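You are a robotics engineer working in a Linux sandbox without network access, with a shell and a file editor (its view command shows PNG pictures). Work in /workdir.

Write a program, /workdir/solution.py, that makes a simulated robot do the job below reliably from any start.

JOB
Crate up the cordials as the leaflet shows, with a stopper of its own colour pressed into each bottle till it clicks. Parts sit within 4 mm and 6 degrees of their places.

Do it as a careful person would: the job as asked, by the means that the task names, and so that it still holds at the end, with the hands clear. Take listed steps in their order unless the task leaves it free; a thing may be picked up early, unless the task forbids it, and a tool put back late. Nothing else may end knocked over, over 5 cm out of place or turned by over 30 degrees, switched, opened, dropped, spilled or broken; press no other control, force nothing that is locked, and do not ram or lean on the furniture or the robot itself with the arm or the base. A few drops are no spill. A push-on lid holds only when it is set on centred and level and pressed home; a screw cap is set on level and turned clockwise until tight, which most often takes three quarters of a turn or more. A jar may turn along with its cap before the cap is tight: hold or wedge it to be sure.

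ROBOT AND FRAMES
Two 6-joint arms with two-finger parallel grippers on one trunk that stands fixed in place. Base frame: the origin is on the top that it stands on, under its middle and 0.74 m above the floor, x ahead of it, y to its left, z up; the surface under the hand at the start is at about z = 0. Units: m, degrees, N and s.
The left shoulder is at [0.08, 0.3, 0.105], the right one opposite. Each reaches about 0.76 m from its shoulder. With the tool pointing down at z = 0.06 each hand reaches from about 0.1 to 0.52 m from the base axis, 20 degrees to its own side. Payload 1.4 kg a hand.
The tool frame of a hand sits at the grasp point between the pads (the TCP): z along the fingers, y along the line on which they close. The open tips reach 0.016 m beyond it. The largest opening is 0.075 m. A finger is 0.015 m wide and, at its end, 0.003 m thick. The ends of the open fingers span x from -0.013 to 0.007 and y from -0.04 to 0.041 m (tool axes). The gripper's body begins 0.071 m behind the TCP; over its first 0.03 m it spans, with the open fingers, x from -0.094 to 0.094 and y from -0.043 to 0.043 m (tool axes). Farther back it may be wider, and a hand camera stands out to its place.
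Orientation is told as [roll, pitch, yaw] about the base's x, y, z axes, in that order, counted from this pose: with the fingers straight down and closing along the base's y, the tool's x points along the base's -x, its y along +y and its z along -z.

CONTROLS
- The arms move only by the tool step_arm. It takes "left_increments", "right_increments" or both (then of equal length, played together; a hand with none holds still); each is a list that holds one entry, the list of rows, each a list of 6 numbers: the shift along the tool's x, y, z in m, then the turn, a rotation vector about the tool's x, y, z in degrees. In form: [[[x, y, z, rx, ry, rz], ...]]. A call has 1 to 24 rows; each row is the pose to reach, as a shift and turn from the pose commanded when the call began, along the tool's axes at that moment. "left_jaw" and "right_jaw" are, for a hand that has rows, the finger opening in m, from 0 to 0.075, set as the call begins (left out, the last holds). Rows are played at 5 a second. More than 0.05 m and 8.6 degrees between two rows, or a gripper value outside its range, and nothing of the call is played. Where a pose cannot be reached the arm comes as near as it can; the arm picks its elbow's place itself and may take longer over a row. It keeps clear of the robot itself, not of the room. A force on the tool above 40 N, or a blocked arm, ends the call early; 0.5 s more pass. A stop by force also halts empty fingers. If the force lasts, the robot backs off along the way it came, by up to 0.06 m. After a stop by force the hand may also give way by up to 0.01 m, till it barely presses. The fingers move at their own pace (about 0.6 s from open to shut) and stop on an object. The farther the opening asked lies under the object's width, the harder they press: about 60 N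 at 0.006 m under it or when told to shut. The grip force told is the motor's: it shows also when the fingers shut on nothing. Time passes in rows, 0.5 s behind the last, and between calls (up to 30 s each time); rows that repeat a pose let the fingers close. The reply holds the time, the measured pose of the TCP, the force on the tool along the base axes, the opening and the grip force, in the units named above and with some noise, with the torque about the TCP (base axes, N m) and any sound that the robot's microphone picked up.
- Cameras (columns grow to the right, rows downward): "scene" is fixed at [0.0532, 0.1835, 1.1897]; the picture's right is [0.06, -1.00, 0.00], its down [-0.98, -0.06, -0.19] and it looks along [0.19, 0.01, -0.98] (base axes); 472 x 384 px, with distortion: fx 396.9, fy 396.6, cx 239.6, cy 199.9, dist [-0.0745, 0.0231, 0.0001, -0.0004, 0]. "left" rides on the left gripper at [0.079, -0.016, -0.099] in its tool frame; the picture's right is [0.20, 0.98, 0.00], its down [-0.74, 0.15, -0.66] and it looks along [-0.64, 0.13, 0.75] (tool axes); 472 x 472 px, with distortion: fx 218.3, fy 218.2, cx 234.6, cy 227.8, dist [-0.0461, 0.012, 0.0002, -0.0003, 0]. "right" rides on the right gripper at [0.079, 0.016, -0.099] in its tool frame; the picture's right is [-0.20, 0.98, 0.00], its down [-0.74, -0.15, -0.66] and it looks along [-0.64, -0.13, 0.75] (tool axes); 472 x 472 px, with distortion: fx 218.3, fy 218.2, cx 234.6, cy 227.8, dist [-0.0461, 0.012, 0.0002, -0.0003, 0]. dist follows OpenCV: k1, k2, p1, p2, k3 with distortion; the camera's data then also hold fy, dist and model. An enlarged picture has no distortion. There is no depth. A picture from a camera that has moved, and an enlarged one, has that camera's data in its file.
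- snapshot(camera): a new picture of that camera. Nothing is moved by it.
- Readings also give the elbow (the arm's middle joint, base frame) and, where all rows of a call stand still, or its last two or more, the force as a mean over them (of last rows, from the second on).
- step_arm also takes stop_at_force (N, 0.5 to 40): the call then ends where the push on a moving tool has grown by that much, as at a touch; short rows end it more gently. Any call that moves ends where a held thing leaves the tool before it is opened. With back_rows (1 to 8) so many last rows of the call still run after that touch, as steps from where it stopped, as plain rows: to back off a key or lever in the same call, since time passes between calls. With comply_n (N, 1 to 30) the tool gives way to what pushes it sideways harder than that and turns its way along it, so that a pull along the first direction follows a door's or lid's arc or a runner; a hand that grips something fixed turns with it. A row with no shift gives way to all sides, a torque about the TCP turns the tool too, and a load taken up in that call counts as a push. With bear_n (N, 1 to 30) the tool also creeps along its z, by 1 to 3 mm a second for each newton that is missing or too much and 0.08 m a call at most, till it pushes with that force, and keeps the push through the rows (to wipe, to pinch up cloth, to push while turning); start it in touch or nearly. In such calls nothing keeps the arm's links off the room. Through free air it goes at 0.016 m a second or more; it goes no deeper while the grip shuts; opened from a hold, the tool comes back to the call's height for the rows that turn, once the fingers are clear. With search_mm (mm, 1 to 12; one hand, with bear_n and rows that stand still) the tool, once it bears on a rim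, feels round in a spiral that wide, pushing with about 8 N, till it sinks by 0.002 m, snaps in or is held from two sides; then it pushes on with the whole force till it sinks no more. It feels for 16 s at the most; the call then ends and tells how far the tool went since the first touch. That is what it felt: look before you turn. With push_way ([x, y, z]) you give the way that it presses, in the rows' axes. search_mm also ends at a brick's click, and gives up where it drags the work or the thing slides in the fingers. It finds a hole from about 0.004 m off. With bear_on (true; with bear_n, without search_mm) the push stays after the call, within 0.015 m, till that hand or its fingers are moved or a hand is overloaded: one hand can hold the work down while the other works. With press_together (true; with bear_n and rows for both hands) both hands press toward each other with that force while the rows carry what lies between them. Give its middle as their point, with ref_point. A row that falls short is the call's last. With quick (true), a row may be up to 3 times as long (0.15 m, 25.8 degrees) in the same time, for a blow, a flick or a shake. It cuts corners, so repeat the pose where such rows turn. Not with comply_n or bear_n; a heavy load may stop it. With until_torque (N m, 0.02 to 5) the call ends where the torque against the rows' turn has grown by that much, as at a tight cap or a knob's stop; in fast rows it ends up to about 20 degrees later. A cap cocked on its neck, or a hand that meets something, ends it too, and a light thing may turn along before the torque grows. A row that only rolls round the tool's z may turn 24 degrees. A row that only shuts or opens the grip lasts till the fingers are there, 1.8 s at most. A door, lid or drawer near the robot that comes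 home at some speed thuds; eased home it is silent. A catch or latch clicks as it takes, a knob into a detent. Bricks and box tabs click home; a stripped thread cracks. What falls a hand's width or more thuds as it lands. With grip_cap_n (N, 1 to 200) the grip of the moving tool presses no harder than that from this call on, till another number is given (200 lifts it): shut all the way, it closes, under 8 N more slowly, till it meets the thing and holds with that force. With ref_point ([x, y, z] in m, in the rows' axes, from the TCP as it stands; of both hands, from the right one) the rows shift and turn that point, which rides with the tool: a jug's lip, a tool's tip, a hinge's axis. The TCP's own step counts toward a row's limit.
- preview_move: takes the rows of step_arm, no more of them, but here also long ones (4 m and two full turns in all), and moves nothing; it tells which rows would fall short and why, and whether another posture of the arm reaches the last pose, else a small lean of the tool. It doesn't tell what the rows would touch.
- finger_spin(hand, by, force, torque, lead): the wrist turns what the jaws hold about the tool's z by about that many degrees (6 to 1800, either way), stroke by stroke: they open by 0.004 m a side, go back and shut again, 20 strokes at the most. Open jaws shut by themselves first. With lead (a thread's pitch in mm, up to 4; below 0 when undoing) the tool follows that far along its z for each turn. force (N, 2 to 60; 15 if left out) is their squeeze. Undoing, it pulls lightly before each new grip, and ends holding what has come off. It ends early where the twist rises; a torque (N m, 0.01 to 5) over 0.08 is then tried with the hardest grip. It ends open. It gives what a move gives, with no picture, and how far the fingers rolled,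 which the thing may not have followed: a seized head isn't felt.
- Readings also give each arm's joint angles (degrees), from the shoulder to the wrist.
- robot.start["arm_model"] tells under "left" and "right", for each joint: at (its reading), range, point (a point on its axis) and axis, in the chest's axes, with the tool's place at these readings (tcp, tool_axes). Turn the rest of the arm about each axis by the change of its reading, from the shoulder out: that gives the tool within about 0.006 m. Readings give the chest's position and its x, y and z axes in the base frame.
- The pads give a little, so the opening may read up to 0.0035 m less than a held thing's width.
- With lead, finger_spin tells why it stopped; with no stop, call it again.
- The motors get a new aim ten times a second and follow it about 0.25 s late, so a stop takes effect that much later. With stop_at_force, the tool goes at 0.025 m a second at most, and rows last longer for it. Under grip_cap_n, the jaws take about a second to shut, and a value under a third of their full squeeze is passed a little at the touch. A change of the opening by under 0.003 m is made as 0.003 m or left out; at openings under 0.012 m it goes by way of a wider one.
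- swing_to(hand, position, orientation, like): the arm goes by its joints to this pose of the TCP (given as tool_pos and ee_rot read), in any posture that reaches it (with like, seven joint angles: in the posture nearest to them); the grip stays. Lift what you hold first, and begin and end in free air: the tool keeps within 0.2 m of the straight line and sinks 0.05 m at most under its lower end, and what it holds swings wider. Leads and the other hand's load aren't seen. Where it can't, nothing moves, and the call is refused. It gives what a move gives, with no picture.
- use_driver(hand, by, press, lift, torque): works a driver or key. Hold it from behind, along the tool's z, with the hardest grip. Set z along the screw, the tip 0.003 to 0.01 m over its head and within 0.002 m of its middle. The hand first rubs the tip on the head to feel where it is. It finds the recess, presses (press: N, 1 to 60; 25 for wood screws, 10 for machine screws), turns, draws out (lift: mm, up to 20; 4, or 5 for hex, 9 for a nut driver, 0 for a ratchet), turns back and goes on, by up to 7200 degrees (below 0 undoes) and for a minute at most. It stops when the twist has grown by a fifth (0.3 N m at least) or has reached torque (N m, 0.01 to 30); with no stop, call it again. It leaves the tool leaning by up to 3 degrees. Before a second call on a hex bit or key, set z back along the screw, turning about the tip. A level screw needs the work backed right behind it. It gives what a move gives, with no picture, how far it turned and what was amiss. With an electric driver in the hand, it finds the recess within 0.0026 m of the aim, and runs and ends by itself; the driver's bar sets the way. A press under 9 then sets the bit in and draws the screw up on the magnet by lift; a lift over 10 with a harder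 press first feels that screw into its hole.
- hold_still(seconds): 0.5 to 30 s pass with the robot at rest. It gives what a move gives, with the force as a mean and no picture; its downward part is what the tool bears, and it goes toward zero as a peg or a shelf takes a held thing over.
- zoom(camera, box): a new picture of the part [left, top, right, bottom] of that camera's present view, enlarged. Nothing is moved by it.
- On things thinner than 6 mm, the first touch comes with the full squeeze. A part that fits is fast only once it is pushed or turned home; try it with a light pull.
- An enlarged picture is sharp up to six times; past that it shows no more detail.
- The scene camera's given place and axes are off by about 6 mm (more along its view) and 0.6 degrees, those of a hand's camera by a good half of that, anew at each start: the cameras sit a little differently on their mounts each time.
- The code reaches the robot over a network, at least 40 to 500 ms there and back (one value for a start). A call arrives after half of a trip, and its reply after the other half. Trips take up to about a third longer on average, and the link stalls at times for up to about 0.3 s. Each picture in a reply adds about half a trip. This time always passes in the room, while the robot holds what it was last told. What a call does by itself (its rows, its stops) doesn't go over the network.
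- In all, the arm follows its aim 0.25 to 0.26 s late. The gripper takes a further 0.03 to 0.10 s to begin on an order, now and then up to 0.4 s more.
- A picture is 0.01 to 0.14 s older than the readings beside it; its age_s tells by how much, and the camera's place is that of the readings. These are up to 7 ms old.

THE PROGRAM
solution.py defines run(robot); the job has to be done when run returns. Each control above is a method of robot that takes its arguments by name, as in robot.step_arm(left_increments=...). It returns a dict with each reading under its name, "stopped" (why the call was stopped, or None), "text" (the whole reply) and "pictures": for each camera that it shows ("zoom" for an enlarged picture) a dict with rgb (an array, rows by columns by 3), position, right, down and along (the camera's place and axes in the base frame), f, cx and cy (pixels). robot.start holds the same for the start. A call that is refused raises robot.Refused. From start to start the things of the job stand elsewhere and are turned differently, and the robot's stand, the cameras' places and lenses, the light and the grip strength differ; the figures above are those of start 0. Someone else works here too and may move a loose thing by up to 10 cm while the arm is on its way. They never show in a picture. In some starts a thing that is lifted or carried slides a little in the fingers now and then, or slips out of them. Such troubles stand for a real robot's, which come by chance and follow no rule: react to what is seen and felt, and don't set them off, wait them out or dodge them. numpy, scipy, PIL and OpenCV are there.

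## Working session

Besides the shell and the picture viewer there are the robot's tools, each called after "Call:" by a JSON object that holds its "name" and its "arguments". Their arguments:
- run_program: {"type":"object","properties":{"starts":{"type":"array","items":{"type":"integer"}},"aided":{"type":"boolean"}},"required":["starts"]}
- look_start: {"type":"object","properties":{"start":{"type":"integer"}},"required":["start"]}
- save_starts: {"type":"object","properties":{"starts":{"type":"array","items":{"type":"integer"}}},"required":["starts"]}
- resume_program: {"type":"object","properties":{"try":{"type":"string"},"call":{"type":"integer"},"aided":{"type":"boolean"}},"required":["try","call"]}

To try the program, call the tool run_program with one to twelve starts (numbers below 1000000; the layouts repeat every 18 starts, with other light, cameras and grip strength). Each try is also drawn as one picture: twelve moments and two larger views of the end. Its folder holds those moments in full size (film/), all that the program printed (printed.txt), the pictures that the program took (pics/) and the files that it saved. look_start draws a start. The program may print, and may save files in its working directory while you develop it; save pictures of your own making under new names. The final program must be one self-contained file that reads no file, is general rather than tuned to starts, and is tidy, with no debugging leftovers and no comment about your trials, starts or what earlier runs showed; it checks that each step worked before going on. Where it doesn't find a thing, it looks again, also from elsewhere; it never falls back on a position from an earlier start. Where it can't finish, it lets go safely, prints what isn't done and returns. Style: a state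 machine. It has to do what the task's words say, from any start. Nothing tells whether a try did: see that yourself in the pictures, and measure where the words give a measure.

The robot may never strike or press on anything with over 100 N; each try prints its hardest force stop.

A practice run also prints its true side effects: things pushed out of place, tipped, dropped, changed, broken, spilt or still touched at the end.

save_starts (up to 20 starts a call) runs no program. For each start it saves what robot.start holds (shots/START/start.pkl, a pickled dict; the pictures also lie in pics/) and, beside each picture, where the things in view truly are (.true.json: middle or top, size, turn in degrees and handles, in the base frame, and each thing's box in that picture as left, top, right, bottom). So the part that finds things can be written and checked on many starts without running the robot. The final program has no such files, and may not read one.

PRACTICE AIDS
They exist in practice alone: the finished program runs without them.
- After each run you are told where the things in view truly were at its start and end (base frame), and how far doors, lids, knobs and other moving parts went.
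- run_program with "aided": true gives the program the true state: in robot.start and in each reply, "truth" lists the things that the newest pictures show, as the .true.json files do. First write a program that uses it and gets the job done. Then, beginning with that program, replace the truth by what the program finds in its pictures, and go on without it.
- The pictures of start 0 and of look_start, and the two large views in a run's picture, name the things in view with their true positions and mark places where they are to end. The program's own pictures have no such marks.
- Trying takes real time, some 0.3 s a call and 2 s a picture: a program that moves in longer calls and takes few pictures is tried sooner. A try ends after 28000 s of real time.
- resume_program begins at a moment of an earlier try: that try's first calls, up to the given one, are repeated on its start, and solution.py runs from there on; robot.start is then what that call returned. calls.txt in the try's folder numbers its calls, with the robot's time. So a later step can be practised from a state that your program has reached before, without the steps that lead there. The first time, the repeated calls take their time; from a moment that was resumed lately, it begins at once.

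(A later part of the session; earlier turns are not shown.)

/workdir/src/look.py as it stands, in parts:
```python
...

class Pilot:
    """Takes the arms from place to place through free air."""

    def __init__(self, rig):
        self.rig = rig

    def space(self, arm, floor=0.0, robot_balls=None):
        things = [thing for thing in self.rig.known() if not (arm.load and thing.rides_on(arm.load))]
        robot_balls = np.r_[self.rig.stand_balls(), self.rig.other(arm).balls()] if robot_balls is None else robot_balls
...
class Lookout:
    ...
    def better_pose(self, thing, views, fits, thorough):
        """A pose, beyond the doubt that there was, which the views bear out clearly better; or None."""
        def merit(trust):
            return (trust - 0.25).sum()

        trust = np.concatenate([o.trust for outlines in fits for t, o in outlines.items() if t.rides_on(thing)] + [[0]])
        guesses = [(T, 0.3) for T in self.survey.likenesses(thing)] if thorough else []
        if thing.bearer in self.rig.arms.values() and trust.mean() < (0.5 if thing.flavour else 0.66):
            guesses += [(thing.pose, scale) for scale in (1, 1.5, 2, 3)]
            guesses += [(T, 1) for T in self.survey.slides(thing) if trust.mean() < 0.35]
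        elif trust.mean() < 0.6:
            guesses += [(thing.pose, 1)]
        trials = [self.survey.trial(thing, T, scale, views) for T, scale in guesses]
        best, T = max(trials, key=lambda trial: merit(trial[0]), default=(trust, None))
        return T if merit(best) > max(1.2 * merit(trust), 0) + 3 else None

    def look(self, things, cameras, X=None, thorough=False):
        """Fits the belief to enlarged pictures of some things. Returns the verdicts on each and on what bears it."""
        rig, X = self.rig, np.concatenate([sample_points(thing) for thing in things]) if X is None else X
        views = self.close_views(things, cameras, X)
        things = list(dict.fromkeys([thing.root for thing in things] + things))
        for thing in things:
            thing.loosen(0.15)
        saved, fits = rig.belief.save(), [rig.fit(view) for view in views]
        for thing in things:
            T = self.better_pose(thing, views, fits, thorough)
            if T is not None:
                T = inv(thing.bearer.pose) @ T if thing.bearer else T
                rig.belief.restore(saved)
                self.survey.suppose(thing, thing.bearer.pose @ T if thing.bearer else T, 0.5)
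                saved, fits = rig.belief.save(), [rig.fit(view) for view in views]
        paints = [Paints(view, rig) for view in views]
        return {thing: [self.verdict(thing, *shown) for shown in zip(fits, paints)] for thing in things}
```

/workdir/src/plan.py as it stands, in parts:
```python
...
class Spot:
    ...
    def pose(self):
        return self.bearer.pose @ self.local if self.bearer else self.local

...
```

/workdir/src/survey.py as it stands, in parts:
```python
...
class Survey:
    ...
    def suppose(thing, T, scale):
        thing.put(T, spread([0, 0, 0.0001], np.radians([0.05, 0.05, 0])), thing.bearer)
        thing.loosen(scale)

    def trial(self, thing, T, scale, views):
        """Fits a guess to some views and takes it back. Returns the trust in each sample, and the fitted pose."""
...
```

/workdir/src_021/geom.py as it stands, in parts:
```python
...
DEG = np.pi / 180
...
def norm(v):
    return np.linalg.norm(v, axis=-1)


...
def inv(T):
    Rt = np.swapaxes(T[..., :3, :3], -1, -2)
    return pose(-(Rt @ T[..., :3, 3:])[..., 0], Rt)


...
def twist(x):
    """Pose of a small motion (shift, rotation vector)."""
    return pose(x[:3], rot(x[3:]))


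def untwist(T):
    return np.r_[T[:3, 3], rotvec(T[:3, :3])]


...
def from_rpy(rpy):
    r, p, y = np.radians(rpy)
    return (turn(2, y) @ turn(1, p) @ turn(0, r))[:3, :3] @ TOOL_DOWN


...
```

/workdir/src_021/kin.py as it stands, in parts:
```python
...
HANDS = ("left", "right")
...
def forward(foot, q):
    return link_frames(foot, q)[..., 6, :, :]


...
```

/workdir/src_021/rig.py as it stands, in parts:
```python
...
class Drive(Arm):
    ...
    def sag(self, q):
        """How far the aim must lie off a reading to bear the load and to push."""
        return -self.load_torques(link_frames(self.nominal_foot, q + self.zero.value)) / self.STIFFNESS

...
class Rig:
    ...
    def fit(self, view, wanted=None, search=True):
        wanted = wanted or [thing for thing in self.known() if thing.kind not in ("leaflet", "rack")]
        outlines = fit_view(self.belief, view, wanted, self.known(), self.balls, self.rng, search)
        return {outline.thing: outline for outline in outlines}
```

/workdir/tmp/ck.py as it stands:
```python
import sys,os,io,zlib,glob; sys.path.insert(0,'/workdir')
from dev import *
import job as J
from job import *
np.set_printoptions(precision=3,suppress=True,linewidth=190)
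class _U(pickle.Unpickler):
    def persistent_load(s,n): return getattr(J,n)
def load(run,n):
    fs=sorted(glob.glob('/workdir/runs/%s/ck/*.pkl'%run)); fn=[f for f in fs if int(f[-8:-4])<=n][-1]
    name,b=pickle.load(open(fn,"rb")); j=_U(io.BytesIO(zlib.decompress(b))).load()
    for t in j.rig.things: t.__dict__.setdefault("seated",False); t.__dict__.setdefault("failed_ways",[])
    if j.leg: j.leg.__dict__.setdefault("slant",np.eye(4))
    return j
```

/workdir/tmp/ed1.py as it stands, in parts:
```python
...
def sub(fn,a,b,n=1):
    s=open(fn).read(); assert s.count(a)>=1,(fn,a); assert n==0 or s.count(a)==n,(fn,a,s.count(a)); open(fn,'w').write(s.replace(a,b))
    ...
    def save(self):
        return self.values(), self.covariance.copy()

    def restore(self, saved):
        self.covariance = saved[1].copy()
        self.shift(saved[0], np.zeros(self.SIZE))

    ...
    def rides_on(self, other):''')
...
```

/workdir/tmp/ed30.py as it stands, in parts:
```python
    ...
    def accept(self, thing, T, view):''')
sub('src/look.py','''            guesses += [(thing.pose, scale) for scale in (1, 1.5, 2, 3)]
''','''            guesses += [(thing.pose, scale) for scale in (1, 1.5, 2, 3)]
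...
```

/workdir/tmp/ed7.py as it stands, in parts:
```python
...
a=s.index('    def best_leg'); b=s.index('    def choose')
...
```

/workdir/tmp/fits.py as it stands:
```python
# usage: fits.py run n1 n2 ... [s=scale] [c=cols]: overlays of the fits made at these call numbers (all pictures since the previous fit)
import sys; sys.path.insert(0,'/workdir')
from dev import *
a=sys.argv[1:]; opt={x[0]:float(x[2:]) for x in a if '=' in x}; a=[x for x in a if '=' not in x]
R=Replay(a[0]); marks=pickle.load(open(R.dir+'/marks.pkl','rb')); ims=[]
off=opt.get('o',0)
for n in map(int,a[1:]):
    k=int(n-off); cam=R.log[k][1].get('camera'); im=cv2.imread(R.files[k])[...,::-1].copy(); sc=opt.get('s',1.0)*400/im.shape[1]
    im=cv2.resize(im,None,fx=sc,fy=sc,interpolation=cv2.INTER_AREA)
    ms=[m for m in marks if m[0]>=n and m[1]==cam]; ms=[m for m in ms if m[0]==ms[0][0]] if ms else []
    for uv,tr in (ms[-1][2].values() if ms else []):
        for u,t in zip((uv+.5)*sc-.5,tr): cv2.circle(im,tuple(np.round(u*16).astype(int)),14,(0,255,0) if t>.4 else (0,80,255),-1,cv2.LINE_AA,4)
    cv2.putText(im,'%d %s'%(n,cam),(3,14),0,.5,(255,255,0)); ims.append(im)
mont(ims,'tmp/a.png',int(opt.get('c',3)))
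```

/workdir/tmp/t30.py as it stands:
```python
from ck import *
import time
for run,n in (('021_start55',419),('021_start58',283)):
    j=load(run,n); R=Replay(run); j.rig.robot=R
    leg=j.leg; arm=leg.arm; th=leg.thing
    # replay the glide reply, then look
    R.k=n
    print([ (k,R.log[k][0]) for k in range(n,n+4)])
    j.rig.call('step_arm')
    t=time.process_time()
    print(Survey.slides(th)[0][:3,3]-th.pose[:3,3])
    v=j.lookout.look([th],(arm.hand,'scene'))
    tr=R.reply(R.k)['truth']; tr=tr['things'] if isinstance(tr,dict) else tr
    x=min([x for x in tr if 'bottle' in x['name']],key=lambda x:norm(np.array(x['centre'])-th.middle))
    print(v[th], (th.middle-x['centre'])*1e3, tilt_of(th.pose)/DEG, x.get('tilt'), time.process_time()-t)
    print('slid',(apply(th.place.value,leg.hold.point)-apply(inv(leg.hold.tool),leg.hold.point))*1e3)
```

```bash
cd /workdir; cat > tmp/t33.py <<'EOF'
from ck import *
out=[]
for d in sorted(glob.glob('runs/021_*')+glob.glob('runs/020_*')+glob.glob('runs/019_*')):
    if not os.path.exists(d+'/rec.pkl'): continue
    log=pickle.load(open(d+'/rec.pkl','rb'))
    P=lambda r,h: pose(r[h+'_tool_pos'],from_rpy(r[h+'_ee_rot']))
    C={h:P(log[0][2],h) for h in HANDS}
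    for n,(name,kw,r) in enumerate(log):
        if isinstance(r,str): continue
        if name=='swing_to': C[kw['hand']]=pose(kw['position'],from_rpy(kw['orientation']))
        if name=='step_arm':
            for h in HANDS:
                if h+'_increments' in kw:
                    rows=np.array(kw[h+'_increments'][0]); T0=C[h]
                    C[h]=T0@twist(np.r_[rows[-1,:3],rows[-1,3:]*DEG])
                    e=untwist(inv(C[h])@P(r,h))
                    out.append((norm(e[:3])*1e3,norm(e[3:])/DEG,d[5:],n,h,len(rows),(r['stopped'] or '')[:60],r[h+'_grip_width']))
out.sort(reverse=True)
for o in out[:28]: print('%.1f %.1f'%o[:2],*o[2:])
print()
for o in out:
    if 'blocked' in o[6]: print('%.1f %.1f'%o[:2],*o[2:])
EOF
./py tmp/t33.py
```

```text
416.6 82.7 019_start50 544 left 23 stopped in row 12 (right hand): the arm was blocked; the com 0.0749
174.5 39.6 019_start41 618 left 5 stopped in row 5 (left hand): the arm was blocked; the comma 0.0288
148.5 33.4 019_start41 617 left 5  0.0288
148.4 35.8 019_start41 669 left 5  0.0288
140.5 33.5 019_start41 668 left 5  0.0288
138.8 31.0 019_start41 616 left 3  0.0288
135.5 27.3 019_start37 876 left 3 stopped in row 3 (left hand): the arm was blocked; the comma 0.0288
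132.3 31.3 019_start41 667 left 5  0.0288
130.4 28.8 019_start41 615 left 3  0.0288
130.3 28.9 019_start41 768 right 3  0.0286
124.6 31.4 019_start50 631 right 3  0.0287
124.2 29.0 019_start41 666 left 3  0.0288
123.4 27.0 019_start41 614 left 3  0.0288
121.9 26.7 019_start41 767 right 3  0.0286
121.1 26.2 019_start57 603 right 3  0.0287
118.8 29.1 019_start50 630 right 3  0.0287
116.8 26.7 019_start41 951 left 3  0.0286
114.8 26.2 019_start41 665 left 3  0.0288
114.2 24.8 019_start41 613 left 3  0.0288
113.1 24.4 019_start41 766 right 3  0.0286
111.4 22.2 019_start37 875 left 3  0.0288
111.2 25.8 019_start49 763 right 3  0.0284
111.0 26.7 019_start50 629 right 3  0.0287
110.9 24.3 019_start57 602 right 3  0.0284
110.9 24.8 019_start41 664 left 3  0.0288
109.5 25.6 019_start50 876 left 3  0.0284
109.3 25.1 019_start41 950 left 3  0.0286
108.6 24.8 019_start49 762 right 3  0.0284

416.6 82.7 019_start50 544 left 23 stopped in row 12 (right hand): the arm was blocked; the com 0.0749
174.5 39.6 019_start41 618 left 5 stopped in row 5 (left hand): the arm was blocked; the comma 0.0288
135.5 27.3 019_start37 876 left 3 stopped in row 3 (left hand): the arm was blocked; the comma 0.0288
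93.5 13.7 021_start64 488 left 13 stopped in row 13 (left hand): the arm was blocked; the comm 0.0262
89.2 13.5 019_start50 440 left 24 stopped in row 24 (left hand): the arm was blocked; the comm 0.0257
80.7 13.4 021_start64 493 left 24 stopped in row 24 (left hand): the arm was blocked; the comm 0.0262
71.3 11.8 019_start50 547 right 13 stopped in row 13 (right hand): the arm was blocked; the com 0.0518
30.0 6.4 021_start68 567 left 24 stopped in row 13 (left hand): the arm was blocked; the comm 0.0283
```

```bash
cd /workdir; cat >> tmp/t33.py <<'EOF'
print()
k=0
for o in out:
    if 0.024<o[7]<0.027 or 0.047<o[7]<0.051:
        print('%.1f %.1f'%o[:2],*o[2:]); k+=1
        if k>24: break
log=pickle.load(open('runs/021_start64/rec.pkl','rb'))
for n in (488,490,493,495):
    print(n); print(np.array(log[n][1]['left_increments'][0])[-4:]*[1e3,1e3,1e3,1,1,1]); print(log[n][2]['stopped'], log[n][2]['time_s']-log[n-1][2]['time_s'])
EOF
./py tmp/t33.py | tail -52
```

```text
416.6 82.7 019_start50 544 left 23 stopped in row 12 (right hand): the arm was blocked; the com 0.0749
174.5 39.6 019_start41 618 left 5 stopped in row 5 (left hand): the arm was blocked; the comma 0.0288
135.5 27.3 019_start37 876 left 3 stopped in row 3 (left hand): the arm was blocked; the comma 0.0288
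93.5 13.7 021_start64 488 left 13 stopped in row 13 (left hand): the arm was blocked; the comm 0.0262
89.2 13.5 019_start50 440 left 24 stopped in row 24 (left hand): the arm was blocked; the comm 0.0257
80.7 13.4 021_start64 493 left 24 stopped in row 24 (left hand): the arm was blocked; the comm 0.0262
71.3 11.8 019_start50 547 right 13 stopped in row 13 (right hand): the arm was blocked; the com 0.0518
30.0 6.4 021_start68 567 left 24 stopped in row 13 (left hand): the arm was blocked; the comm 0.0283

93.5 13.7 021_start64 488 left 13 stopped in row 13 (left hand): the arm was blocked; the comm 0.0262
89.2 13.5 019_start50 440 left 24 stopped in row 24 (left hand): the arm was blocked; the comm 0.0257
80.7 13.4 021_start64 493 left 24 stopped in row 24 (left hand): the arm was blocked; the comm 0.0262
69.2 9.1 019_start44 427 right 13  0.026
69.0 8.9 021_start67 505 left 12  0.0267
68.5 8.9 021_start67 455 left 12  0.0267
68.4 8.8 021_start62 446 right 13  0.0258
68.1 8.9 019_start49 510 left 12  0.0257
56.6 8.8 021_start55 383 right 5  0.0267
50.3 7.7 019_start37 337 left 3  0.0261
50.0 7.4 019_start37 329 left 3  0.0261
49.2 7.4 019_start37 390 right 3  0.0267
49.1 8.8 021_start56 449 right 3  0.0267
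48.8 7.4 019_start37 372 right 13  0.0267
48.2 7.4 021_start55 365 right 13  0.0267
48.1 8.8 021_start56 440 right 3  0.0267
47.9 7.2 019_start57 314 left 14  0.0261
47.7 8.0 021_start67 469 left 3  0.0267
47.1 8.0 021_start55 394 right 7  0.0267
46.9 7.7 019_start37 336 left 3  0.0261
46.9 7.6 019_start37 346 left 13  0.0261
46.9 7.6 019_start37 343 left 6  0.0261
46.9 8.6 019_start44 442 right 3  0.026
46.9 7.7 021_start55 335 left 7  0.0258
46.8 8.0 019_start50 446 left 24  0.0257
488
[[-104.43    -7.908  -13.289    1.05    -9.496   -2.106]
 [-107.16    -8.101  -13.9      1.05    -9.496   -2.105]
 [-108.069   -8.164  -14.109    1.05    -9.496   -2.105]
 [-108.069   -8.164  -14.109    1.05    -9.496   -2.105]]
stopped in row 13 (left hand): the arm was blocked; the commanded pose is now the measured one 3.7000000000000455
490
[[-15.061   0.735  -0.244  -0.271   0.837   0.251]
 [-17.263   0.543  -0.532  -0.271   0.838   0.252]
 [-17.896  -0.251  -0.658  -0.019   0.872   0.25 ]
 [-17.896  -0.251  -0.658  -0.019   0.872   0.25 ]]
None 3.0
493
[[ -94.034   84.061 -113.52    15.88   -10.649    5.643]
 [ -99.115   84.677 -114.174   15.914  -10.294    5.801]
 [ -99.007   95.668 -118.602   16.377   -8.651    7.451]
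 [ -98.901  106.371 -123.738   16.904   -7.035    8.969]]Traceback (most recent call last):
  File "/workdir/tmp/t33.py", line 31, in <module>
    print(n); print(np.array(log[n][1]['left_increments'][0])[-4:]*[1e3,1e3,1e3,1,1,1]); print(log[n][2]['stopped'], log[n][2]['time_s']-log[n-1][2]['time_s'])
                                                                                                                                         ~~~~~~~~~~~^^^^^^^^^^
KeyError: 'time_s'
```

```bash
cd /workdir; cat > tmp/t34.py <<'EOF'
from ck import *
log=pickle.load(open('runs/021_start64/rec.pkl','rb'))
for n in (487,488,489,490,493,494,495):
    name,kw,r=log[n]
    print(n,name,{k:np.round(v,3) for k,v in kw.items() if 'incr' not in k and k!='hand'}, r['left_tool_pos'], r['left_joint angles'], r['time_s'])
for n in (489,494):
    j=load('021_start64',n); a=j.rig.arms['left']
    print(n,'aim',a.aim/DEG,'reading',a.reading/DEG,'sag',a.sag(a.reading)/DEG, 'push',a.push, forward(a.nominal_foot,a.aim)[:3,3], a.load.place.value[:3,3])
print(np.array(log[488][1]['left_increments'][0])*[1e3,1e3,1e3,1,1,1])
print(np.array(log[490][1]['left_increments'][0])*[1e3,1e3,1e3,1,1,1])
EOF
./py tmp/t34.py
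```

```text
487 step_arm {'left_jaw': np.float64(0.0)} [0.5632, -0.1954, 0.1752] [47.0, 50.3, 0.0, 60.6, -15.2, 102.6, 7.6] 829.9
488 step_arm {} [0.561, -0.1905, 0.1795] [46.9, 50.1, 0.0, 55.7, -5.2, 102.4, 7.7] 833.6
489 swing_to {'position': array([ 0.564, -0.193,  0.229]), 'orientation': array([-67.539, -82.37 ,  33.501]), 'like': array([ 46.858,  48.373,   0.   ,  54.278,  -9.672, 102.625,   7.709])} [0.5611, -0.1899, 0.1805] [46.8, 50.0, 0.0, 55.7, -5.2, 102.4, 7.7] 834.4
490 step_arm {} [0.5611, -0.189, 0.2049] [46.7, 49.8, 0.0, 50.5, 0.1, 102.4, 7.7] 837.4
493 step_arm {} [0.5347, -0.0298, 0.2601] [28.8, 18.6, 0.0, 88.9, -8.5, 68.5, -0.1] 844.6
494 swing_to {'position': array([ 0.536, -0.031,  0.302]), 'orientation': array([-19.622, -88.301, -30.959]), 'like': array([ 28.726,  17.085,   0.   ,  87.682, -13.042,  68.145,  -0.071])} [0.5343, -0.0308, 0.2601] [28.9, 18.6, 0.0, 88.8, -8.3, 68.5, -0.1] 845.4
495 step_arm {} [0.5337, -0.0307, 0.2605] [28.9, 18.6, 0.0, 88.4, -7.5, 68.5, -0.1] 846.6
489 aim [-46.858  48.373 -35.722 -99.672  12.625   7.709] reading [-46.815  49.986 -34.313 -95.24   12.434   7.637] sag [-0.    -1.783 -1.24  -4.539  0.158  0.013] push 0.0 [ 0.564 -0.193  0.229] [ 0.149 -0.     0.026]
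494 aim [ -28.726   17.085   -2.318 -103.042  -21.855   -0.071] reading [-28.837  18.628  -1.281 -98.307 -21.555  -0.112] sag [-0.    -1.464 -1.235 -4.504 -0.289  0.025] push 0.0 [ 0.536 -0.031  0.302] [0.147 0.    0.027]
[[ -28.007   -4.018   -0.33     0.539   -3.829   -0.855]
 [ -56.141   -7.728   -2.135    1.079   -7.658   -1.712]
 [ -80.816   -9.533   -9.183    1.328   -9.45    -2.107]
 [ -84.916   -9.846   -9.987    1.328   -9.452   -2.106]
 [ -89.005  -10.146  -10.843    1.328   -9.454   -2.104]
 [ -92.192  -10.372  -11.547    1.328   -9.455   -2.103]
 [ -92.997  -10.437  -11.691    1.328   -9.455   -2.102]
 [ -96.669  -10.726  -12.373    1.328   -9.457   -2.101]
 [-100.78    -7.64   -12.514    1.05    -9.495   -2.108]
 [-104.43    -7.908  -13.289    1.05    -9.496   -2.106]
 [-107.16    -8.101  -13.9      1.05    -9.496   -2.105]
 [-108.069   -8.164  -14.109    1.05    -9.496   -2.105]
 [-108.069   -8.164  -14.109    1.05    -9.496   -2.105]]
[[ -4.499   0.09   -0.732  -0.012  -0.036   0.05 ]
 [ -6.993  -0.139  -1.006  -0.012  -0.037   0.051]
 [-21.152  -1.281  -4.165   0.109  -0.93   -0.149]
 [-24.457  -1.554  -4.657   0.109  -0.93   -0.147]
 [-26.993  -1.758  -5.063   0.108  -0.93   -0.146]
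 [-27.675  -1.819  -5.144   0.108  -0.93   -0.146]
 [-30.625  -2.078  -5.519   0.108  -0.931  -0.145]
 [-11.894  -0.685  -0.19   -0.132   0.854   0.258]
 [-15.061   0.735  -0.244  -0.271   0.837   0.251]
 [-17.263   0.543  -0.532  -0.271   0.838   0.252]
 [-17.896  -0.251  -0.658  -0.019   0.872   0.25 ]
 [-17.896  -0.251  -0.658  -0.019   0.872   0.25 ]]
```

```bash
cd /workdir; f() { ./lg $1 $2 $3 | grep -v "fit scene 0\|fit right 0\|fit left 0\|THING" | cut -c1-150; echo; }; f 021_start64 650 684; f 021_start61 596 625; f 021_start61 194 208
```

```text
 651 fit left stopper n49 s0.90 err[-6.8 11.5 -0.1] tilt 0.4/0
 651 fit right stopper n37 s0.69 err[-6.5 11.9 -0.7] tilt 0.8/0
 651 CHOOSE
 651 APPROACH plum stopper [ 243.4 -384.3 14.6] right lean 28 [ 0. 0. 26.4] price 0.5 to [344.6 -39.9 158.3]
 652 go left [ -7. 9. -13. -34. -46. -64.] miss [-1.1 -1.5 -0.7]
 654 go right [-19. -23. 9. -9. -15. -29.] miss [-0. -1. 0.2]
 657 go right [-19. -30. 51. -43. -15. -29.] miss [-0.7 -0.8 0.1]
 657 REACH
 658 TRUTH NEW purple stopper [ 188. -347. 15.] 40.0 0
 658 fit right stopper n69 s0.00 err[ 55.5 -37.3 -0.4] tilt 0.0/0
 658 NEG plum stopper right seen 1.00 match -0.56 n69 s0.00 err[ 55.5 -37.3 -0.4] tilt 0.0/0
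 658 LOST plum stopper [ 243.5 -384.3 14.6]
 658 TROUBLE the plum stopper is not where it was
 658 RECOVER
 660 SEARCH
 672 fit scene 
 672 FOUND plum stopper scene [ 189.9 -342. 14.5] err[ 1.9 5. -0.5] tilt 0.0/0
 673 fit scene stopper n31 s0.50 err[ 1. 6.3 -0.5] tilt 0.0/0
 684 fit scene stopper n12 s0.53 err[ 1.1 6.2 -0.5] tilt 0.0/0

 597 glide l miss [-0. 1.3 -1.1] push 0.0 F [-1. -1. -3.] jaw 56.3 tilt 0.4
 597 VERIFY
 599 fit left bottle n77 s0.60 err[ 8.4 0.3 -0. ] tilt 1.0/0
 599 fit right bottle n47 s0.54 err[ 8.9 0.1 -0.2] tilt 1.0/0
 599 CHOOSE
 599 APPROACH rhubarb stopper [181. 74.4 14.7] left lean 28 [ 0. 0. 26.4] price 0.4 to [452.8 175.4 158.1]
 601 go left [-63. -17. 6. -16. 1. 4.] miss [0.6 0.9 0.4]
 604 go left [-64. -21. 46. -52. 1. 4.] miss [-0.4 1.1 -1. ]
 604 REACH
 605 TRUTH NEW pink stopper [164. 134. 15.] -165.0 0
 605 fit left stopper n69 s0.00 err[ 17.1 -59.5 -0.3] tilt 0.0/0
 605 NEG rhubarb stopper left seen 1.00 match -0.78 n69 s0.00 err[ 17.1 -59.5 -0.3] tilt 0.0/0
 605 LOST rhubarb stopper [181.1 74.5 14.7]
 605 TROUBLE the rhubarb stopper is not where it was
 605 RECOVER
 607 SEARCH
 620 fit scene 
 620 FOUND rhubarb stopper scene [175.6 132.1 14.5] err[11.6 -1.9 -0.5] tilt 0.0/0
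 621 fit scene stopper n30 s0.62 err[11.3 -2.2 -0.5] tilt 0.0/0

 196 go left [ 21. 5. -13. -4. 20. 87.] miss [-0.5 -0.4 -2.3]
 199 go left [ 21. 12. 1. -13. 20. 87.] miss [-1.1 0.6 1.6]
 199 REACH
 200 fit left short divider n111 s0.57 err[11.7 1.2 -0.1] tilt 0.3/0
 200 BETTER rack [ 0. 3.7 -0. -0. 0. -0. ] 
 200 fit left short divider n98 s0.60 err[14.7 4.9 -0.3] tilt 1.4/0
 201 glide l miss [-0.1 0.6 0.5] push 0.0 F [-3. -2. -2.] jaw 22.1 tilt 0.7
 202 glide l miss [-0.3 0.5 0.5] push 0.0 F [0. 0. 1.] jaw 22.1 tilt 0.4
 203 fit left short divider n123 s0.33 err[17.5 4.6 -0.6] tilt 1.8/0
 203 BETTER rack [21.6 7.8 -0. 0. 0. 1.6] 
 203 fit left short divider n151 s0.43 err[17.6 -1.5 0.9] tilt 0.3/0
 203 BETTER short divider [ 0.2 -3.5 -1. 0.5 -0.5 -0.1] err[17.6 -1.5 0.9] tilt 0.3/0
 203 fit left short divider n191 s0.62 err[ 18.1 -13.2 0.7] tilt 3.9/0
 203 TROUBLE the short divider is not between the fingers
 203 RECOVER
 205 CHOOSE
 205 APPROACH short divider [367.1 452.8 55.7] left lean 36 [-34. 0. 80.] price 2.0 to [410.6 258.8 7.7]
 206 go left [11. 4. -9. -5. 35. 99.] miss [ 0.8 0.4 -1.1]
```

```bash
cd /workdir; ./lg 021_start61 196 228 | cut -c1-150; ./py tmp/fits.py 021_start61 200 203 210 s=0.9 c=3
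```

```text
 196 go left [ 21. 5. -13. -4. 20. 87.] miss [-0.5 -0.4 -2.3]
 197 fit scene 0.76 0.43 0.55 0.71 0.44 0.45 0.32 0.53 0.38 0.52 0.53 0.69 0.26 0.39 0.53 0.42
 198 fit left 0.78 0.85
 199 go left [ 21. 12. 1. -13. 20. 87.] miss [-1.1 0.6 1.6]
 199 REACH
 200 fit left short divider n111 s0.57 err[11.7 1.2 -0.1] tilt 0.3/0
 200 BETTER rack [ 0. 3.7 -0. -0. 0. -0. ] 
 200 fit left short divider n98 s0.60 err[14.7 4.9 -0.3] tilt 1.4/0
 201 glide l miss [-0.1 0.6 0.5] push 0.0 F [-3. -2. -2.] jaw 22.1 tilt 0.7
 202 glide l miss [-0.3 0.5 0.5] push 0.0 F [0. 0. 1.] jaw 22.1 tilt 0.4
 203 fit left short divider n123 s0.33 err[17.5 4.6 -0.6] tilt 1.8/0
 203 BETTER rack [21.6 7.8 -0. 0. 0. 1.6] 
 203 fit left short divider n151 s0.43 err[17.6 -1.5 0.9] tilt 0.3/0
 203 BETTER short divider [ 0.2 -3.5 -1. 0.5 -0.5 -0.1] err[17.6 -1.5 0.9] tilt 0.3/0
 203 fit left short divider n191 s0.62 err[ 18.1 -13.2 0.7] tilt 3.9/0
 203 TROUBLE the short divider is not between the fingers
 203 RECOVER
 205 CHOOSE
 205 APPROACH short divider [367.1 452.8 55.7] left lean 36 [-34. 0. 80.] price 2.0 to [410.6 258.8 7.7]
 206 go left [11. 4. -9. -5. 35. 99.] miss [ 0.8 0.4 -1.1]
 207 fit scene 0.77 0.44 0.56 0.72 0.38 0.45 0.32 0.53 0.39 0.52 0.52 0.69 0.25 0.39 0.53 0.44
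 208 fit left 0.54
 209 go left [ 11. 12. 3. -12. 35. 99.] miss [-1.1 -0.4 2.2]
 209 REACH
 211 fit left short divider n159 s0.60 err[ 17.7 -13.2 0.6] tilt 3.9/0
 211 fit scene short divider n41 s0.53 err[ 18. -13.5 0.8] tilt 3.9/0
 212 glide l miss [0.8 0.3 0.2] push 0.0 F [-4. 0. -1.] jaw 22.1 tilt 0.1
 213 glide l miss [-0.6 -0.1 -1. ] push 0.0 F [-0. 0. 2.] jaw 22.1 tilt 0.2
 214 fit left short divider n165 s0.58 err[ 18.2 -12.3 0.9] tilt 3.8/0
 214 BETTER rack [-3.7 -0.6 -0. 0. -0. -0.3] 
 214 fit left short divider n161 s0.64 err[16. -5.1 0.6] tilt 3.9/0
 215 glide l miss [-0.2 -0.4 -1.5] push 0.0 F [ 4. -0. 0.] jaw 22.1 tilt 0.7
 215 GRASP
 216 LIFT
 217 glide l miss [1.3 1.5 0.5] h 32.5 push 0.0 F [-4. -1. -3.] jaw 2.9 tilt 0.4
 219 fit left short divider n120 s0.84 err[11.2 -2. 0.7] tilt 3.4/3 miss [-46. 208.2 33. ]
 219 fit scene short divider n53 s0.91 err[10.6 -0.6 0.3] tilt 3.5/3 miss [-46.7 209.6 32.7]
 220 fit scene 0.76 0.45 0.57 0.72 0.67 0.45 0.33 0.54 0.35 0.52 0.53 0.69 0.26 0.40 0.55 0.44
 220 CARRY
 222 go left [-12. -13. 16. -36. 12. 17.] miss [2.3 2.1 1.5]
 222 ALIGN
 223 fit scene 0.67 0.44 0.59 0.72 0.45 0.33 0.54 0.40 0.52 0.52 0.68 0.23 0.44 0.50 0.45
 226 fit left short divider n105 s0.76 err[11.9 -0.7 0.3] tilt 1.0/1 | crate n146 s0.79 err[11.4 -0.1 -0.3] tilt 0.1/0 miss [ 2.5 2.7 106.5]
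 226 fit right short divider n136 s0.70 err[11.9 -0.6 0. ] tilt 0.9/1 | crate n181 s0.73 err[11.2 -0.2 -0.3] tilt 0.1/0 miss [ 2.6 2.8 106.3]
 226 fit scene crate n114 s0.87 err[10.9 -0.7 -0.3] tilt 0.1/0 miss [ 2.6 2.8 106.2]
 227 glide l miss [0.8 1.4 1.8] h 93.8 push 0.0 F [ 3. -0. 2.] jaw 2.9 tilt 0.3
 228 glide l miss [-0.4 -0.1 -0. ] h 92.0 push 0.0 F [2. 0. 2.] jaw 2.9 tilt 0.2
```

View /workdir/tmp/a.png

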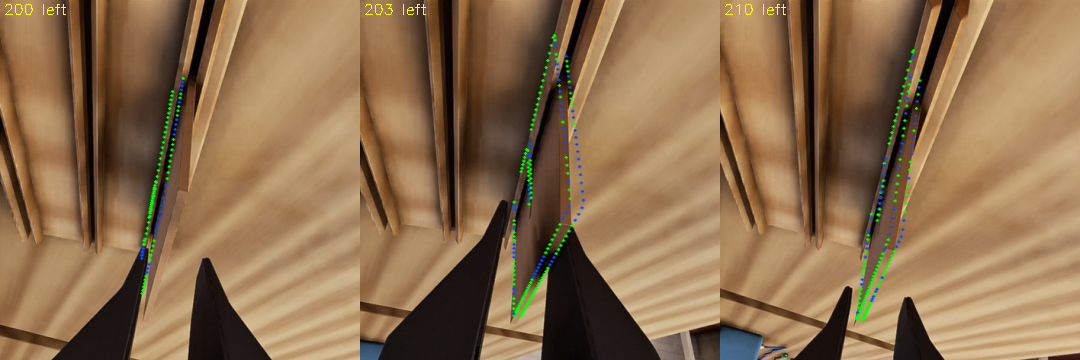

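```bash
cd /workdir; for d in runs/019_* runs/020_* runs/021_*; do grep -B2 -A1 "BETTER rack\|BETTER crate" $d/log.txt | grep -v "^--" | grep "fit.*divider\|BETTER\|fit.*crate" | cut -c1-5,12-125 | sed 's/  */ /g' | sed "s/^/${d:5:3}.${d:14:2} /"; done | head -90
```

```text
019.45  206 fit left long divider n151 s0.68 err[-2.2 -6. 0.9] tilt 1.7/0
019.45  206 fit scene long divider n99 s0.77 err[-1.7 -5.4 -0.3] tilt 1.1/0
019.45  206 BETTER crate [-5.1 -0.1 0. 0. 0. -0. ] err[ -1.6 -10. -0.6] tilt 0.1/0
019.45  206 fit left long divider n119 s0.77 err[-2.5 -4.2 -0.4] tilt 0.5/0
021.61  200 fit left short divider n111 s0.57 err[11.7 1.2 -0.1] tilt 0.3/0
021.61  200 BETTER rack [ 0. 3.7 -0. -0. 0. -0. ] 
021.61  200 fit left short divider n98 s0.60 err[14.7 4.9 -0.3] tilt 1.4/0
021.61  203 fit left short divider n123 s0.33 err[17.5 4.6 -0.6] tilt 1.8/0
021.61  203 BETTER rack [21.6 7.8 -0. 0. 0. 1.6] 
021.61  203 fit left short divider n151 s0.43 err[17.6 -1.5 0.9] tilt 0.3/0
021.61  214 fit left short divider n165 s0.58 err[ 18.2 -12.3 0.9] tilt 3.8/0
021.61  214 BETTER rack [-3.7 -0.6 -0. 0. -0. -0.3] 
021.61  214 fit left short divider n161 s0.64 err[16. -5.1 0.6] tilt 3.9/0
021.61  792 BETTER crate [-0.4 -0.7 -0. -0.1 0.1 0.1] err[ 8.5 0.3 -0.3] tilt 0.1/0
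021.66  963 BETTER crate [-0.4 -1. 0.1 -0.1 0. -0.9] err[ 6.4 -2.4 -0.2] tilt 0.1/0
021.67  91 fit left crate n218 s0.25 err[-16.1 -17. 0. ] tilt 0.0/0
021.67  91 fit scene crate n95 s0.79 err[-15.9 -17.6 0. ] tilt 0.1/0
021.67  91 BETTER crate [-0.5 0.1 -0.2 0. 0. -0.1] err[-15.9 -17.6 0. ] tilt 0.1/0
021.67  91 fit right crate n170 s0.74 err[-15.9 -17.3 -0.1] tilt 0.1/0grep: runs/020_start0/log.txt: No such file or directory
```

```bash
cd /workdir; cat src/vision.py | sed -n 60,212p; grep -n "class Rack" -A22 src/shapes.py; grep -n "class Divider" -A28 src/shapes.py
```

```text
    gaps = (centres ** 2).sum(1) - 2 * along * (unit(X - eye) @ centres.T) + along ** 2
    return (gaps < radii ** 2).any(1)


def hidden(eye, X, things, balls, owner=None):
    covered = behind_balls(eye, X, balls)
    rays = unit(X - eye)
    for thing in things:
        to_middle = thing.middle - eye
        near = ~covered & (to_middle @ to_middle - (rays @ to_middle) ** 2 < (thing.shape.radius + 0.005) ** 2)
        if near.any():
            back = inv(thing.pose)
            margin = -0.0007 if thing is owner else 0.001
            covered[near] = thing.shape.hides(apply(back, eye), apply(back, X[near]), margin)
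    return covered


class Outline:
    """The samples of one thing's edges that a view should show."""
    SPACING = 8

    def __init__(self, view, thing, things, balls):
        self.view, self.thing = view, thing
        C, T = view.camera()[0], thing.pose
        self.scale = view.focal[0] / max(norm(thing.middle - C[:3, 3]), 0.05)
        edges = thing.shape.edges(apply(inv(T), C[:3, 3]), self.SPACING / self.scale)
        self.samples = np.concatenate(edges + [np.zeros((0, 12))])
        self.edge = np.repeat(np.arange(len(edges)), [len(e) for e in edges])
        X = apply(T, self.samples[:, :3])
        seen = view.clear(apply(inv(C), X), 5)
        if seen.any():
            seen[seen] = ~hidden(C[:3, 3], X[seen], things, balls, thing)
        self.samples, self.edge = self.samples[seen], self.edge[seen]

    def linearise(self, C, camera_jacobian):
        """Finds pixels and normals, and how they shift with the thing's own small motion against the camera."""
        T, jacobian = self.thing.frame()
        self.from_errors = adjoint(inv(T)) @ (jacobian - camera_jacobian)
        M, X = inv(C) @ T, self.samples[:, :3]
        Y = apply(M, X)
        self.uv = self.view.project(Y)
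        G = (self.view.project(Y[:, None] + 1e-5 * M[:3, :3].T) - self.uv[:, None]) / 1e-5
        tangent = unit(np.einsum("nji,nj->ni", G, self.samples[:, 3:6]))
        self.normal = np.c_[-tangent[:, 1], tangent[:, 0]]
        g = np.einsum("nji,ni->nj", G, self.normal)
        flip = np.where((g * self.samples[:, 6:9]).sum(1) < 0, -1, 1)[:, None]
        self.normal, g = self.normal * flip, g * flip
        self.slopes = np.c_[g, np.cross(X, g)]

    def strengths(self, reach):
        """How well the picture shows each sample's edge at every half pixel along its normal."""
        offsets, beside = np.arange(-reach - 5, reach + 5.1, 0.5), np.array([-2.5, -0.8, 0.8, 2.5])
        tangent = self.normal[:, ::-1] * [1, -1]
        uv = self.uv[:, None, None] + offsets[:, None, None] * self.normal[:, None, None]
        uv = (uv + beside[:, None] * tangent[:, None, None]).astype(np.float32).reshape(len(self.uv), -1, 2)
        colour = cv2.remap(self.view.log, uv, None, cv2.INTER_LINEAR, borderMode=cv2.BORDER_REPLICATE)
        colour = colour.reshape(len(uv), len(offsets), len(beside), 3).mean(2)
        fine = 2 * ndimage.gaussian_filter1d(colour, 1.6, axis=1, order=1)
        sharp = fine - 2 * ndimage.gaussian_filter1d(colour.mean(2, keepdims=True), 6, axis=1, order=1)
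        change = self.samples[:, None, 9:]
        signed = np.minimum((fine * change).sum(-1), (sharp * change).sum(-1))
        unsigned = 0.7 * norm(sharp) * ((fine * sharp).sum(-1) > 0)
        return np.where(change.any(-1), np.maximum(signed, 0), unsigned)[:, 10:-10]

    def match(self, window):
        """Finds the edge near each sample: its offset in pixels and how far it can be trusted."""
        strength, window = self.strengths(5), window * (1 + 0.00025 * min(self.scale, 5000))
        offsets = np.arange(-4.5, 4.6, 0.5)
        before, at, after = strength[:, :-2], strength[:, 1:-1], strength[:, 2:]
        merit = np.sqrt(at) * np.exp(-0.5 * (offsets / window) ** 2) * ((at > before) & (at >= after))
        pick = np.arange(len(at)), merit.argmax(1)
        a, b, c = before[pick], at[pick] * (merit[pick] > 0), after[pick]
        self.offset = offsets[pick[1]] + np.clip(0.25 * (a - c) / np.minimum(a - 2 * b + c, -1e-9), -0.25, 0.25)
        self.trust = b * b / (b * b + 0.02 ** 2) / (1 + (self.offset / window) ** 2) ** 2

    def information(self):
        """Normal equations of the matches. The samples of one edge share a bias, so they count for less."""
        shared = 0.25 ** 2 + (0.00012 * self.scale) ** 2
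        weight = self.trust / (0.35 ** 2 + shared * np.bincount(self.edge, self.trust)[self.edge])
        return self.slopes.T @ (self.slopes * weight[:, None]), self.slopes.T @ (weight * self.offset)

    @property
    def support(self):
        return self.trust.mean() if len(self.edge) else 0.0


def stacked(outlines, view):
    C, jacobian = view.camera()
    for outline in outlines:
        outline.linearise(C, jacobian)
    return np.concatenate([outline.from_errors for outline in outlines])


def coarse_change(belief, view, outlines, rng):
    """Searches the likely errors for those that bring the most samples on to edges."""
    A = stacked(outlines, view)
    variances, axes = np.linalg.eigh(A @ belief.covariance @ A.T)
    sigmas = np.sqrt(np.maximum(variances, 1e-14))
    shifts = np.concatenate([o.slopes @ (axes * sigmas)[6 * k:6 * k + 6] for k, o in enumerate(outlines)])
    effects, ways = np.linalg.eigh(shifts.T @ shifts / len(shifts))
    ways = ways[:, effects > 0.4 ** 2][:, -9:]
    if not ways.size:
        return np.zeros(Belief.SIZE)
    shifts = shifts @ ways
    extent, count = np.sqrt((shifts ** 2).sum(1).mean()), ways.shape[1]
    reach = int(np.clip(3.5 * extent, 6, 70))
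    strength = np.concatenate([o.strengths(reach) for o in outlines])
    strength = strength / (strength + 0.05)
    rows = np.arange(len(shifts)) * strength.shape[1]
    tries = np.r_[np.zeros((1, count)), rng.normal(size=(min(2500, int(300 * extent) + 200), count)) * 1.2]
    for blur in [b for b in (8, 5.6, 4, 2.8, 2, 1.4, 1, 0.7) if b < max(extent * 0.6, 1.1)]:
        soft = ndimage.gaussian_filter1d(strength, 2 * blur, axis=1, mode="constant").ravel()
        places = np.clip(((tries @ shifts.T + reach) * 2 + 0.5).astype(int), 0, strength.shape[1] - 1)
        best = tries[np.argsort(0.001 * (tries ** 2).sum(1) - soft[places + rows].mean(1))[:40]]
        scatter = np.linalg.cholesky(np.linalg.inv(2 * np.eye(count) + 4 * shifts.T @ shifts / len(rows) / blur ** 2))
        tries = np.r_[best, best[(40 * rng.random(500) ** 2).astype(int)] + rng.normal(size=(500, count)) @ scatter.T]
    return belief.covariance @ A.T @ (axes / sigmas) @ ways @ best[0]


def fit_view(belief, view, wanted, things, balls, rng, search=True):
    """Corrects the belief so that the wanted things match the view. Returns their outlines, with their support."""
    def outlines_now():
        covering = balls()
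        return [o for o in (Outline(view, t, things, covering) for t in wanted) if len(o.edge) >= 6]

    before, change = belief.values(), np.zeros(Belief.SIZE)
    outlines = outlines_now()
    if outlines and search:
        change = coarse_change(belief, view, outlines, rng)
        belief.shift(before, change)
        outlines = outlines_now()
    used, gain = outlines, None
    for window in (2, 1.5, 1.2, 1) if outlines else ():
        stacked(outlines, view)
        for outline in outlines:
            outline.match(window)
        used = [o for o in outlines if o.support > (0.25 if window < 1.3 else 0.1)]
        if not used:
            break
        A = np.concatenate([o.from_errors for o in used])
        H, g = np.zeros((len(A), len(A))), np.zeros(len(A))
        for k, outline in enumerate(used):
            H[6 * k:6 * k + 6, 6 * k:6 * k + 6], g[6 * k:6 * k + 6] = outline.information()
        PA = belief.covariance @ A.T
        gain = np.linalg.solve((np.eye(len(A)) + H @ A @ PA).T, PA.T).T
        change = gain @ (g + H @ A @ change)
        belief.shift(before, change)
    if used:
        covariance = belief.covariance - gain @ H @ PA.T
        belief.covariance = (covariance + covariance.T) / 2
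    else:
        belief.shift(before, np.zeros(Belief.SIZE))
    return outlines
111:class Rack(Shape):
112-    half, floor, height, radius, pitch = (0.095, 0.066), 0.012, 0.026, 0.117, 0.05
113-
114-    def __init__(self):
115-        L, W = self.half
116-        self.solids = [box((-L, L), (-W, W), (0, self.floor))]
117-        self.solids += [box((-L, L), k * self.pitch + s * np.array([0.0028, 0.0088]), (self.floor, self.height))
118-                        for k in (-1, 0, 1) for s in (-1, 1)]
119-
120-    def marks(self, step):
121-        return frame_edges(*self.half, self.floor, step, 0)
122-
123-
124-class Divider(Shape):
125-    height, half_thickness, half_slot, slot_end, mass = 0.086, 0.002, 0.0026, 0.0415, 0.04
126-
127-    def __init__(self, length, slots, slots_up):
128-        self.half, self.radius = length / 2, np.hypot(length, self.height) / 2
129-        h, H, s, end = self.half, self.height, self.half_slot, self.slot_end
130-        self.solids = [box((-h, h), (-self.half_thickness, self.half_thickness), (0, H))]
131-        slotted = [(h, H)]
132-        for x in sorted(slots, reverse=True):
133-            slotted += [(x + s + 0.003, H), (x + s, H - 0.004), (x + s, end),
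124:class Divider(Shape):
125-    height, half_thickness, half_slot, slot_end, mass = 0.086, 0.002, 0.0026, 0.0415, 0.04
126-
127-    def __init__(self, length, slots, slots_up):
128-        self.half, self.radius = length / 2, np.hypot(length, self.height) / 2
129-        h, H, s, end = self.half, self.height, self.half_slot, self.slot_end
130-        self.solids = [box((-h, h), (-self.half_thickness, self.half_thickness), (0, H))]
131-        slotted = [(h, H)]
132-        for x in sorted(slots, reverse=True):
133-            slotted += [(x + s + 0.003, H), (x + s, H - 0.004), (x + s, end),
134-                        (x - s, end), (x - s, H - 0.004), (x - s - 0.003, H)]
135-        outline = np.array(slotted + [(-h, H), (-h, 0), (h, 0)])
136-        self.outline = outline if slots_up else (outline * [1, -1] + [0, H])[::-1]
137-        self.balls = np.array([(x, 0, z, 0.002) for x in steps(0.002 - h, h - 0.002, 0.014)
138-                               for z in steps(0.002, H - 0.002, 0.017)])
139-
140-    def marks(self, step):
141-        return frame_edges(self.half, self.half_thickness, self.height, step, 1)
142-
143-    def edges(self, eye, step):
144-        t, found = self.half_thickness, []
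145-        for a, b in zip(self.outline, np.roll(self.outline, -1, 0)):
146-            if norm(b - a) < 0.01:
147-                continue
148-            out = unit([b[1] - a[1], 0, a[0] - b[0]])
149-            rim_seen = out @ (eye - [a[0], 0, a[1]]) > 0
150-            for side in (-1, 1):
151-                face_seen = eye[1] * side > t
152-                if rim_seen or face_seen:
```

```bash
cd /workdir; cat > tmp/ed33.py <<'EOF'
from ed1 import sub
f='src/look.py'
sub(f,'''class Pilot:''','''def trust_in(thing, fits):
    """The trust in each sample of a thing, and of what rides on it, in the fits to some views."""
    return np.concatenate([o.trust for outlines in fits for t, o in outlines.items() if t.rides_on(thing)] + [[0]])


def merit_of(trust):
    return (trust - 0.25).sum()


class Pilot:''')
sub(f,'''        def merit(trust):
            return (trust - 0.25).sum()

        trust = np.concatenate([o.trust for outlines in fits for t, o in outlines.items() if t.rides_on(thing)] + [[0]])
''','''        trust = trust_in(thing, fits)
''')
sub(f,'''key=lambda trial: merit(trial[0]), default=(trust, None))
        return T if merit(best) > max(1.2 * merit(trust), 0) + 3 else None''','''key=lambda trial: merit_of(trial[0]), default=(trust, None))
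        return T if merit_of(best) > max(1.2 * merit_of(trust), 0) + 3 else None''')
sub(f,'''                T = inv(thing.bearer.pose) @ T if thing.bearer else T
                rig.belief.restore(saved)
                self.survey.suppose(thing, thing.bearer.pose @ T if thing.bearer else T, 0.5)
                saved, fits = rig.belief.save(), [rig.fit(view) for view in views]
''','''                fitted, T = rig.belief.save(), inv(thing.bearer.pose) @ T if thing.bearer else T
                rig.belief.restore(saved)
                self.survey.suppose(thing, thing.bearer.pose @ T if thing.bearer else T, 0.5)
                supposed, refits = rig.belief.save(), [rig.fit(view) for view in views]
                if merit_of(trust_in(thing, refits)) > merit_of(trust_in(thing, fits)):
                    saved, fits = supposed, refits
                else:
                    rig.belief.restore(fitted)
''')
EOF
./py tmp/ed33.py; ./py tmp/t30.py; grep -n "TROUBLE" runs/021_start62/log.txt runs/021_start71/log.txt
```

```text
[(419, 'zoom'), (420, 'step_arm'), (421, 'zoom'), (422, 'step_arm')]
[-0.01  -0.003 -0.009]
[1] [-7.506 11.48  -0.983] 3.565247455561162 2 0.8516950010000001
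slid [18.587 -0.36   2.936]
[(283, 'zoom'), (284, 'step_arm'), (285, 'zoom'), (286, 'snapshot')]
[-0.002  0.01  -0.009]
[1] [-2.482 -4.778  0.224] 2.1959600845278926 2 0.8019206650000001
slid [13.468 -0.121 13.302]
runs/021_start62/log.txt:528: 478  810s TROUBLE the apple bottle does not sit right
runs/021_start62/log.txt:658: 590  994s TROUBLE the fingers do not get round the rhubarb stopper
runs/021_start71/log.txt:783: 687 1580s TROUBLE no way to bring a apple stopper to its place
```

```bash
cd /workdir; f() { ./lg $1 $2 $3 | grep -v "fit scene 0\|fit right 0\|fit left 0\|THING" | cut -c1-150; echo; }; f 021_start62 468 500 | grep -v "glide\| go "; f 021_start62 578 598; f 021_start71 680 730 | grep -v "glide\| go "
```

```text
 472 RELEASE
 475 VERIFY
 478 fit right bottle n52 s0.56 err[ 0.9 -9.2 -4.8] tilt 3.4/0
 478 fit left bottle n26 s0.26 err[-0.8 -8.8 -4.9] tilt 3.3/0
 478 fit scene bottle n38 s0.33 err[-1.3 -9.3 -5.1] tilt 3.8/0
 478 TROUBLE the apple bottle does not sit right
 478 RECOVER
 480 CHOOSE
 480 APPROACH apple bottle [414.7 -77.3 85.9] right lean 44 [ 0. 0. 153.] price 2.4 to [410.4 -78.7 7.6]
 484 REACH
 486 fit right bottle n110 s0.46 err[-1.4 -9.7 -4.4] tilt 3.3/0
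 486 fit scene bottle n65 s0.39 err[ -2.3 -10. -4. ] tilt 3.1/0
 486 BETTER apple bottle [ 1.8 0.2 2.5 -0.2 -2.1 0. ] err[ -2.3 -10. -4. ] tilt 3.1/0
 486 fit right bottle n106 s0.61 err[ -2.4 -10. -1.9] tilt 1.1/0
 486 fit scene bottle n76 s0.47 err[ -3.4 -10.3 -1.7] tilt 0.9/0
 489 fit right bottle n88 s0.53 err[ -3.4 -10.7 -1.7] tilt 1.4/0
 492 GRASP
 493 LIFT
 497 fit right bottle n120 s0.57 err[ -3. -10.3 -1.7] tilt 1.6/0 | crate n28 s0.62 err[ -3.3 -10.2 -0.4] tilt 0.1/0 miss [ 1.6 -2.8 95.2]
 497 fit scene bottle n81 s0.66 err[ -2.7 -10.3 -1.5] tilt 1.5/0 | crate n49 s0.78 err[-2.6 -9.6 -0.4] tilt 0.1/0 miss [ 1.5 -3. 95.4]
 498 CARRY
 499 ALIGN

 578 go left [-20. 43. -54. -46. -37. -37.] miss [-2.8 2.9 -1.6]
 581 go left [-20. 53. -36. -55. -37. -37.] miss [-1. 1.5 -1.6]
 581 REACH
 583 fit left stopper n78 s0.59 err[ -0.5 -11.8 -0.2] tilt 0.0/0
 583 fit scene stopper n17 s0.49 err[ -0.9 -12. -0.2] tilt 0.0/0
 584 glide l miss [-0.2 1.9 -3.7] push 0.0 F [1. 1. 1.] jaw 52.1 tilt 0.7
 585 fit left stopper n82 s0.58 err[ -1.1 -13.5 -0.2] tilt 0.0/0
 586 glide l miss [-0.7 1.9 -3.9] push 0.0 F [ 5. -1. -0.] jaw 52.1 tilt 0.9
 587 glide l miss [-1.5 -0.2 -2.9] push 0.0 F [ 5. -1. -1.] jaw 52.1 tilt 0.4
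 588 glide l miss [-1.3 -0.5 -0.4] push 0.0 F [ 2. 0. -1.] jaw 52.1 tilt 0.2
 589 glide l miss [-0.8 -0.5 -0.8] push 0.0 F [-6. 1. -0.] jaw 52.1 tilt 0.3
 590 glide l miss [ 4.1 -2.5 4.1] push 0.0 F [ 3. -1. -1.] jaw 52.1 tilt 1.2
 590 TROUBLE the fingers do not get round the rhubarb stopper
 590 RECOVER
 592 CHOOSE
 592 APPROACH rhubarb stopper [584.9 9.5 14.8] left lean 52 [ 0. 0. 27.7] price 3.7 to [479.1 -29.3 158.2]
 594 go left [-20. 43. -54. -46. -36. -35.] miss [-0.3 -0.3 -1.3]
 597 go left [-20. 52. -34. -57. -36. -35.] miss [-2.5 1.2 -0.5]
 597 REACH

 680 PRESS
 682 TEXT heard: snap
 682 RELEASE
 685 VERIFY
 687 fit right stopper n56 s0.54 err[-0.9 -6.6 0.1] tilt 1.5/0
 687 fit left stopper n28 s0.64 err[-0.7 -6.9 -0.4] tilt 1.4/0
 687 CHOOSE
 687 LOST apple stopper [160.3 -48.1 15. ]
 687 LOST apple stopper [198. 21.4 15. ]
 687 TROUBLE no way to bring a apple stopper to its place
 687 RECOVER
 687 SEARCH
 700 FOUND apple stopper scene [193.6 14.7 14.5] err[ -8.4 -11.3 1.5] tilt 0.0/64
 700 FOUND apple stopper scene [152.9 -48.5 14.5] err[-4.1 -5.5 -0.5] tilt 0.0/0
 702 BETTER apple stopper [ 19.3 4.7 6.7 91. 8. -145.5] err[-9.1 -9.5 1.5] tilt 0.0/64
 728 CHOOSE
 728 APPROACH apple stopper [153.8 -49.1 14.5] right lean 44 [ 0. 0. 27.5] price 1.2 to [ 549.4 -188.5 158.5]
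```

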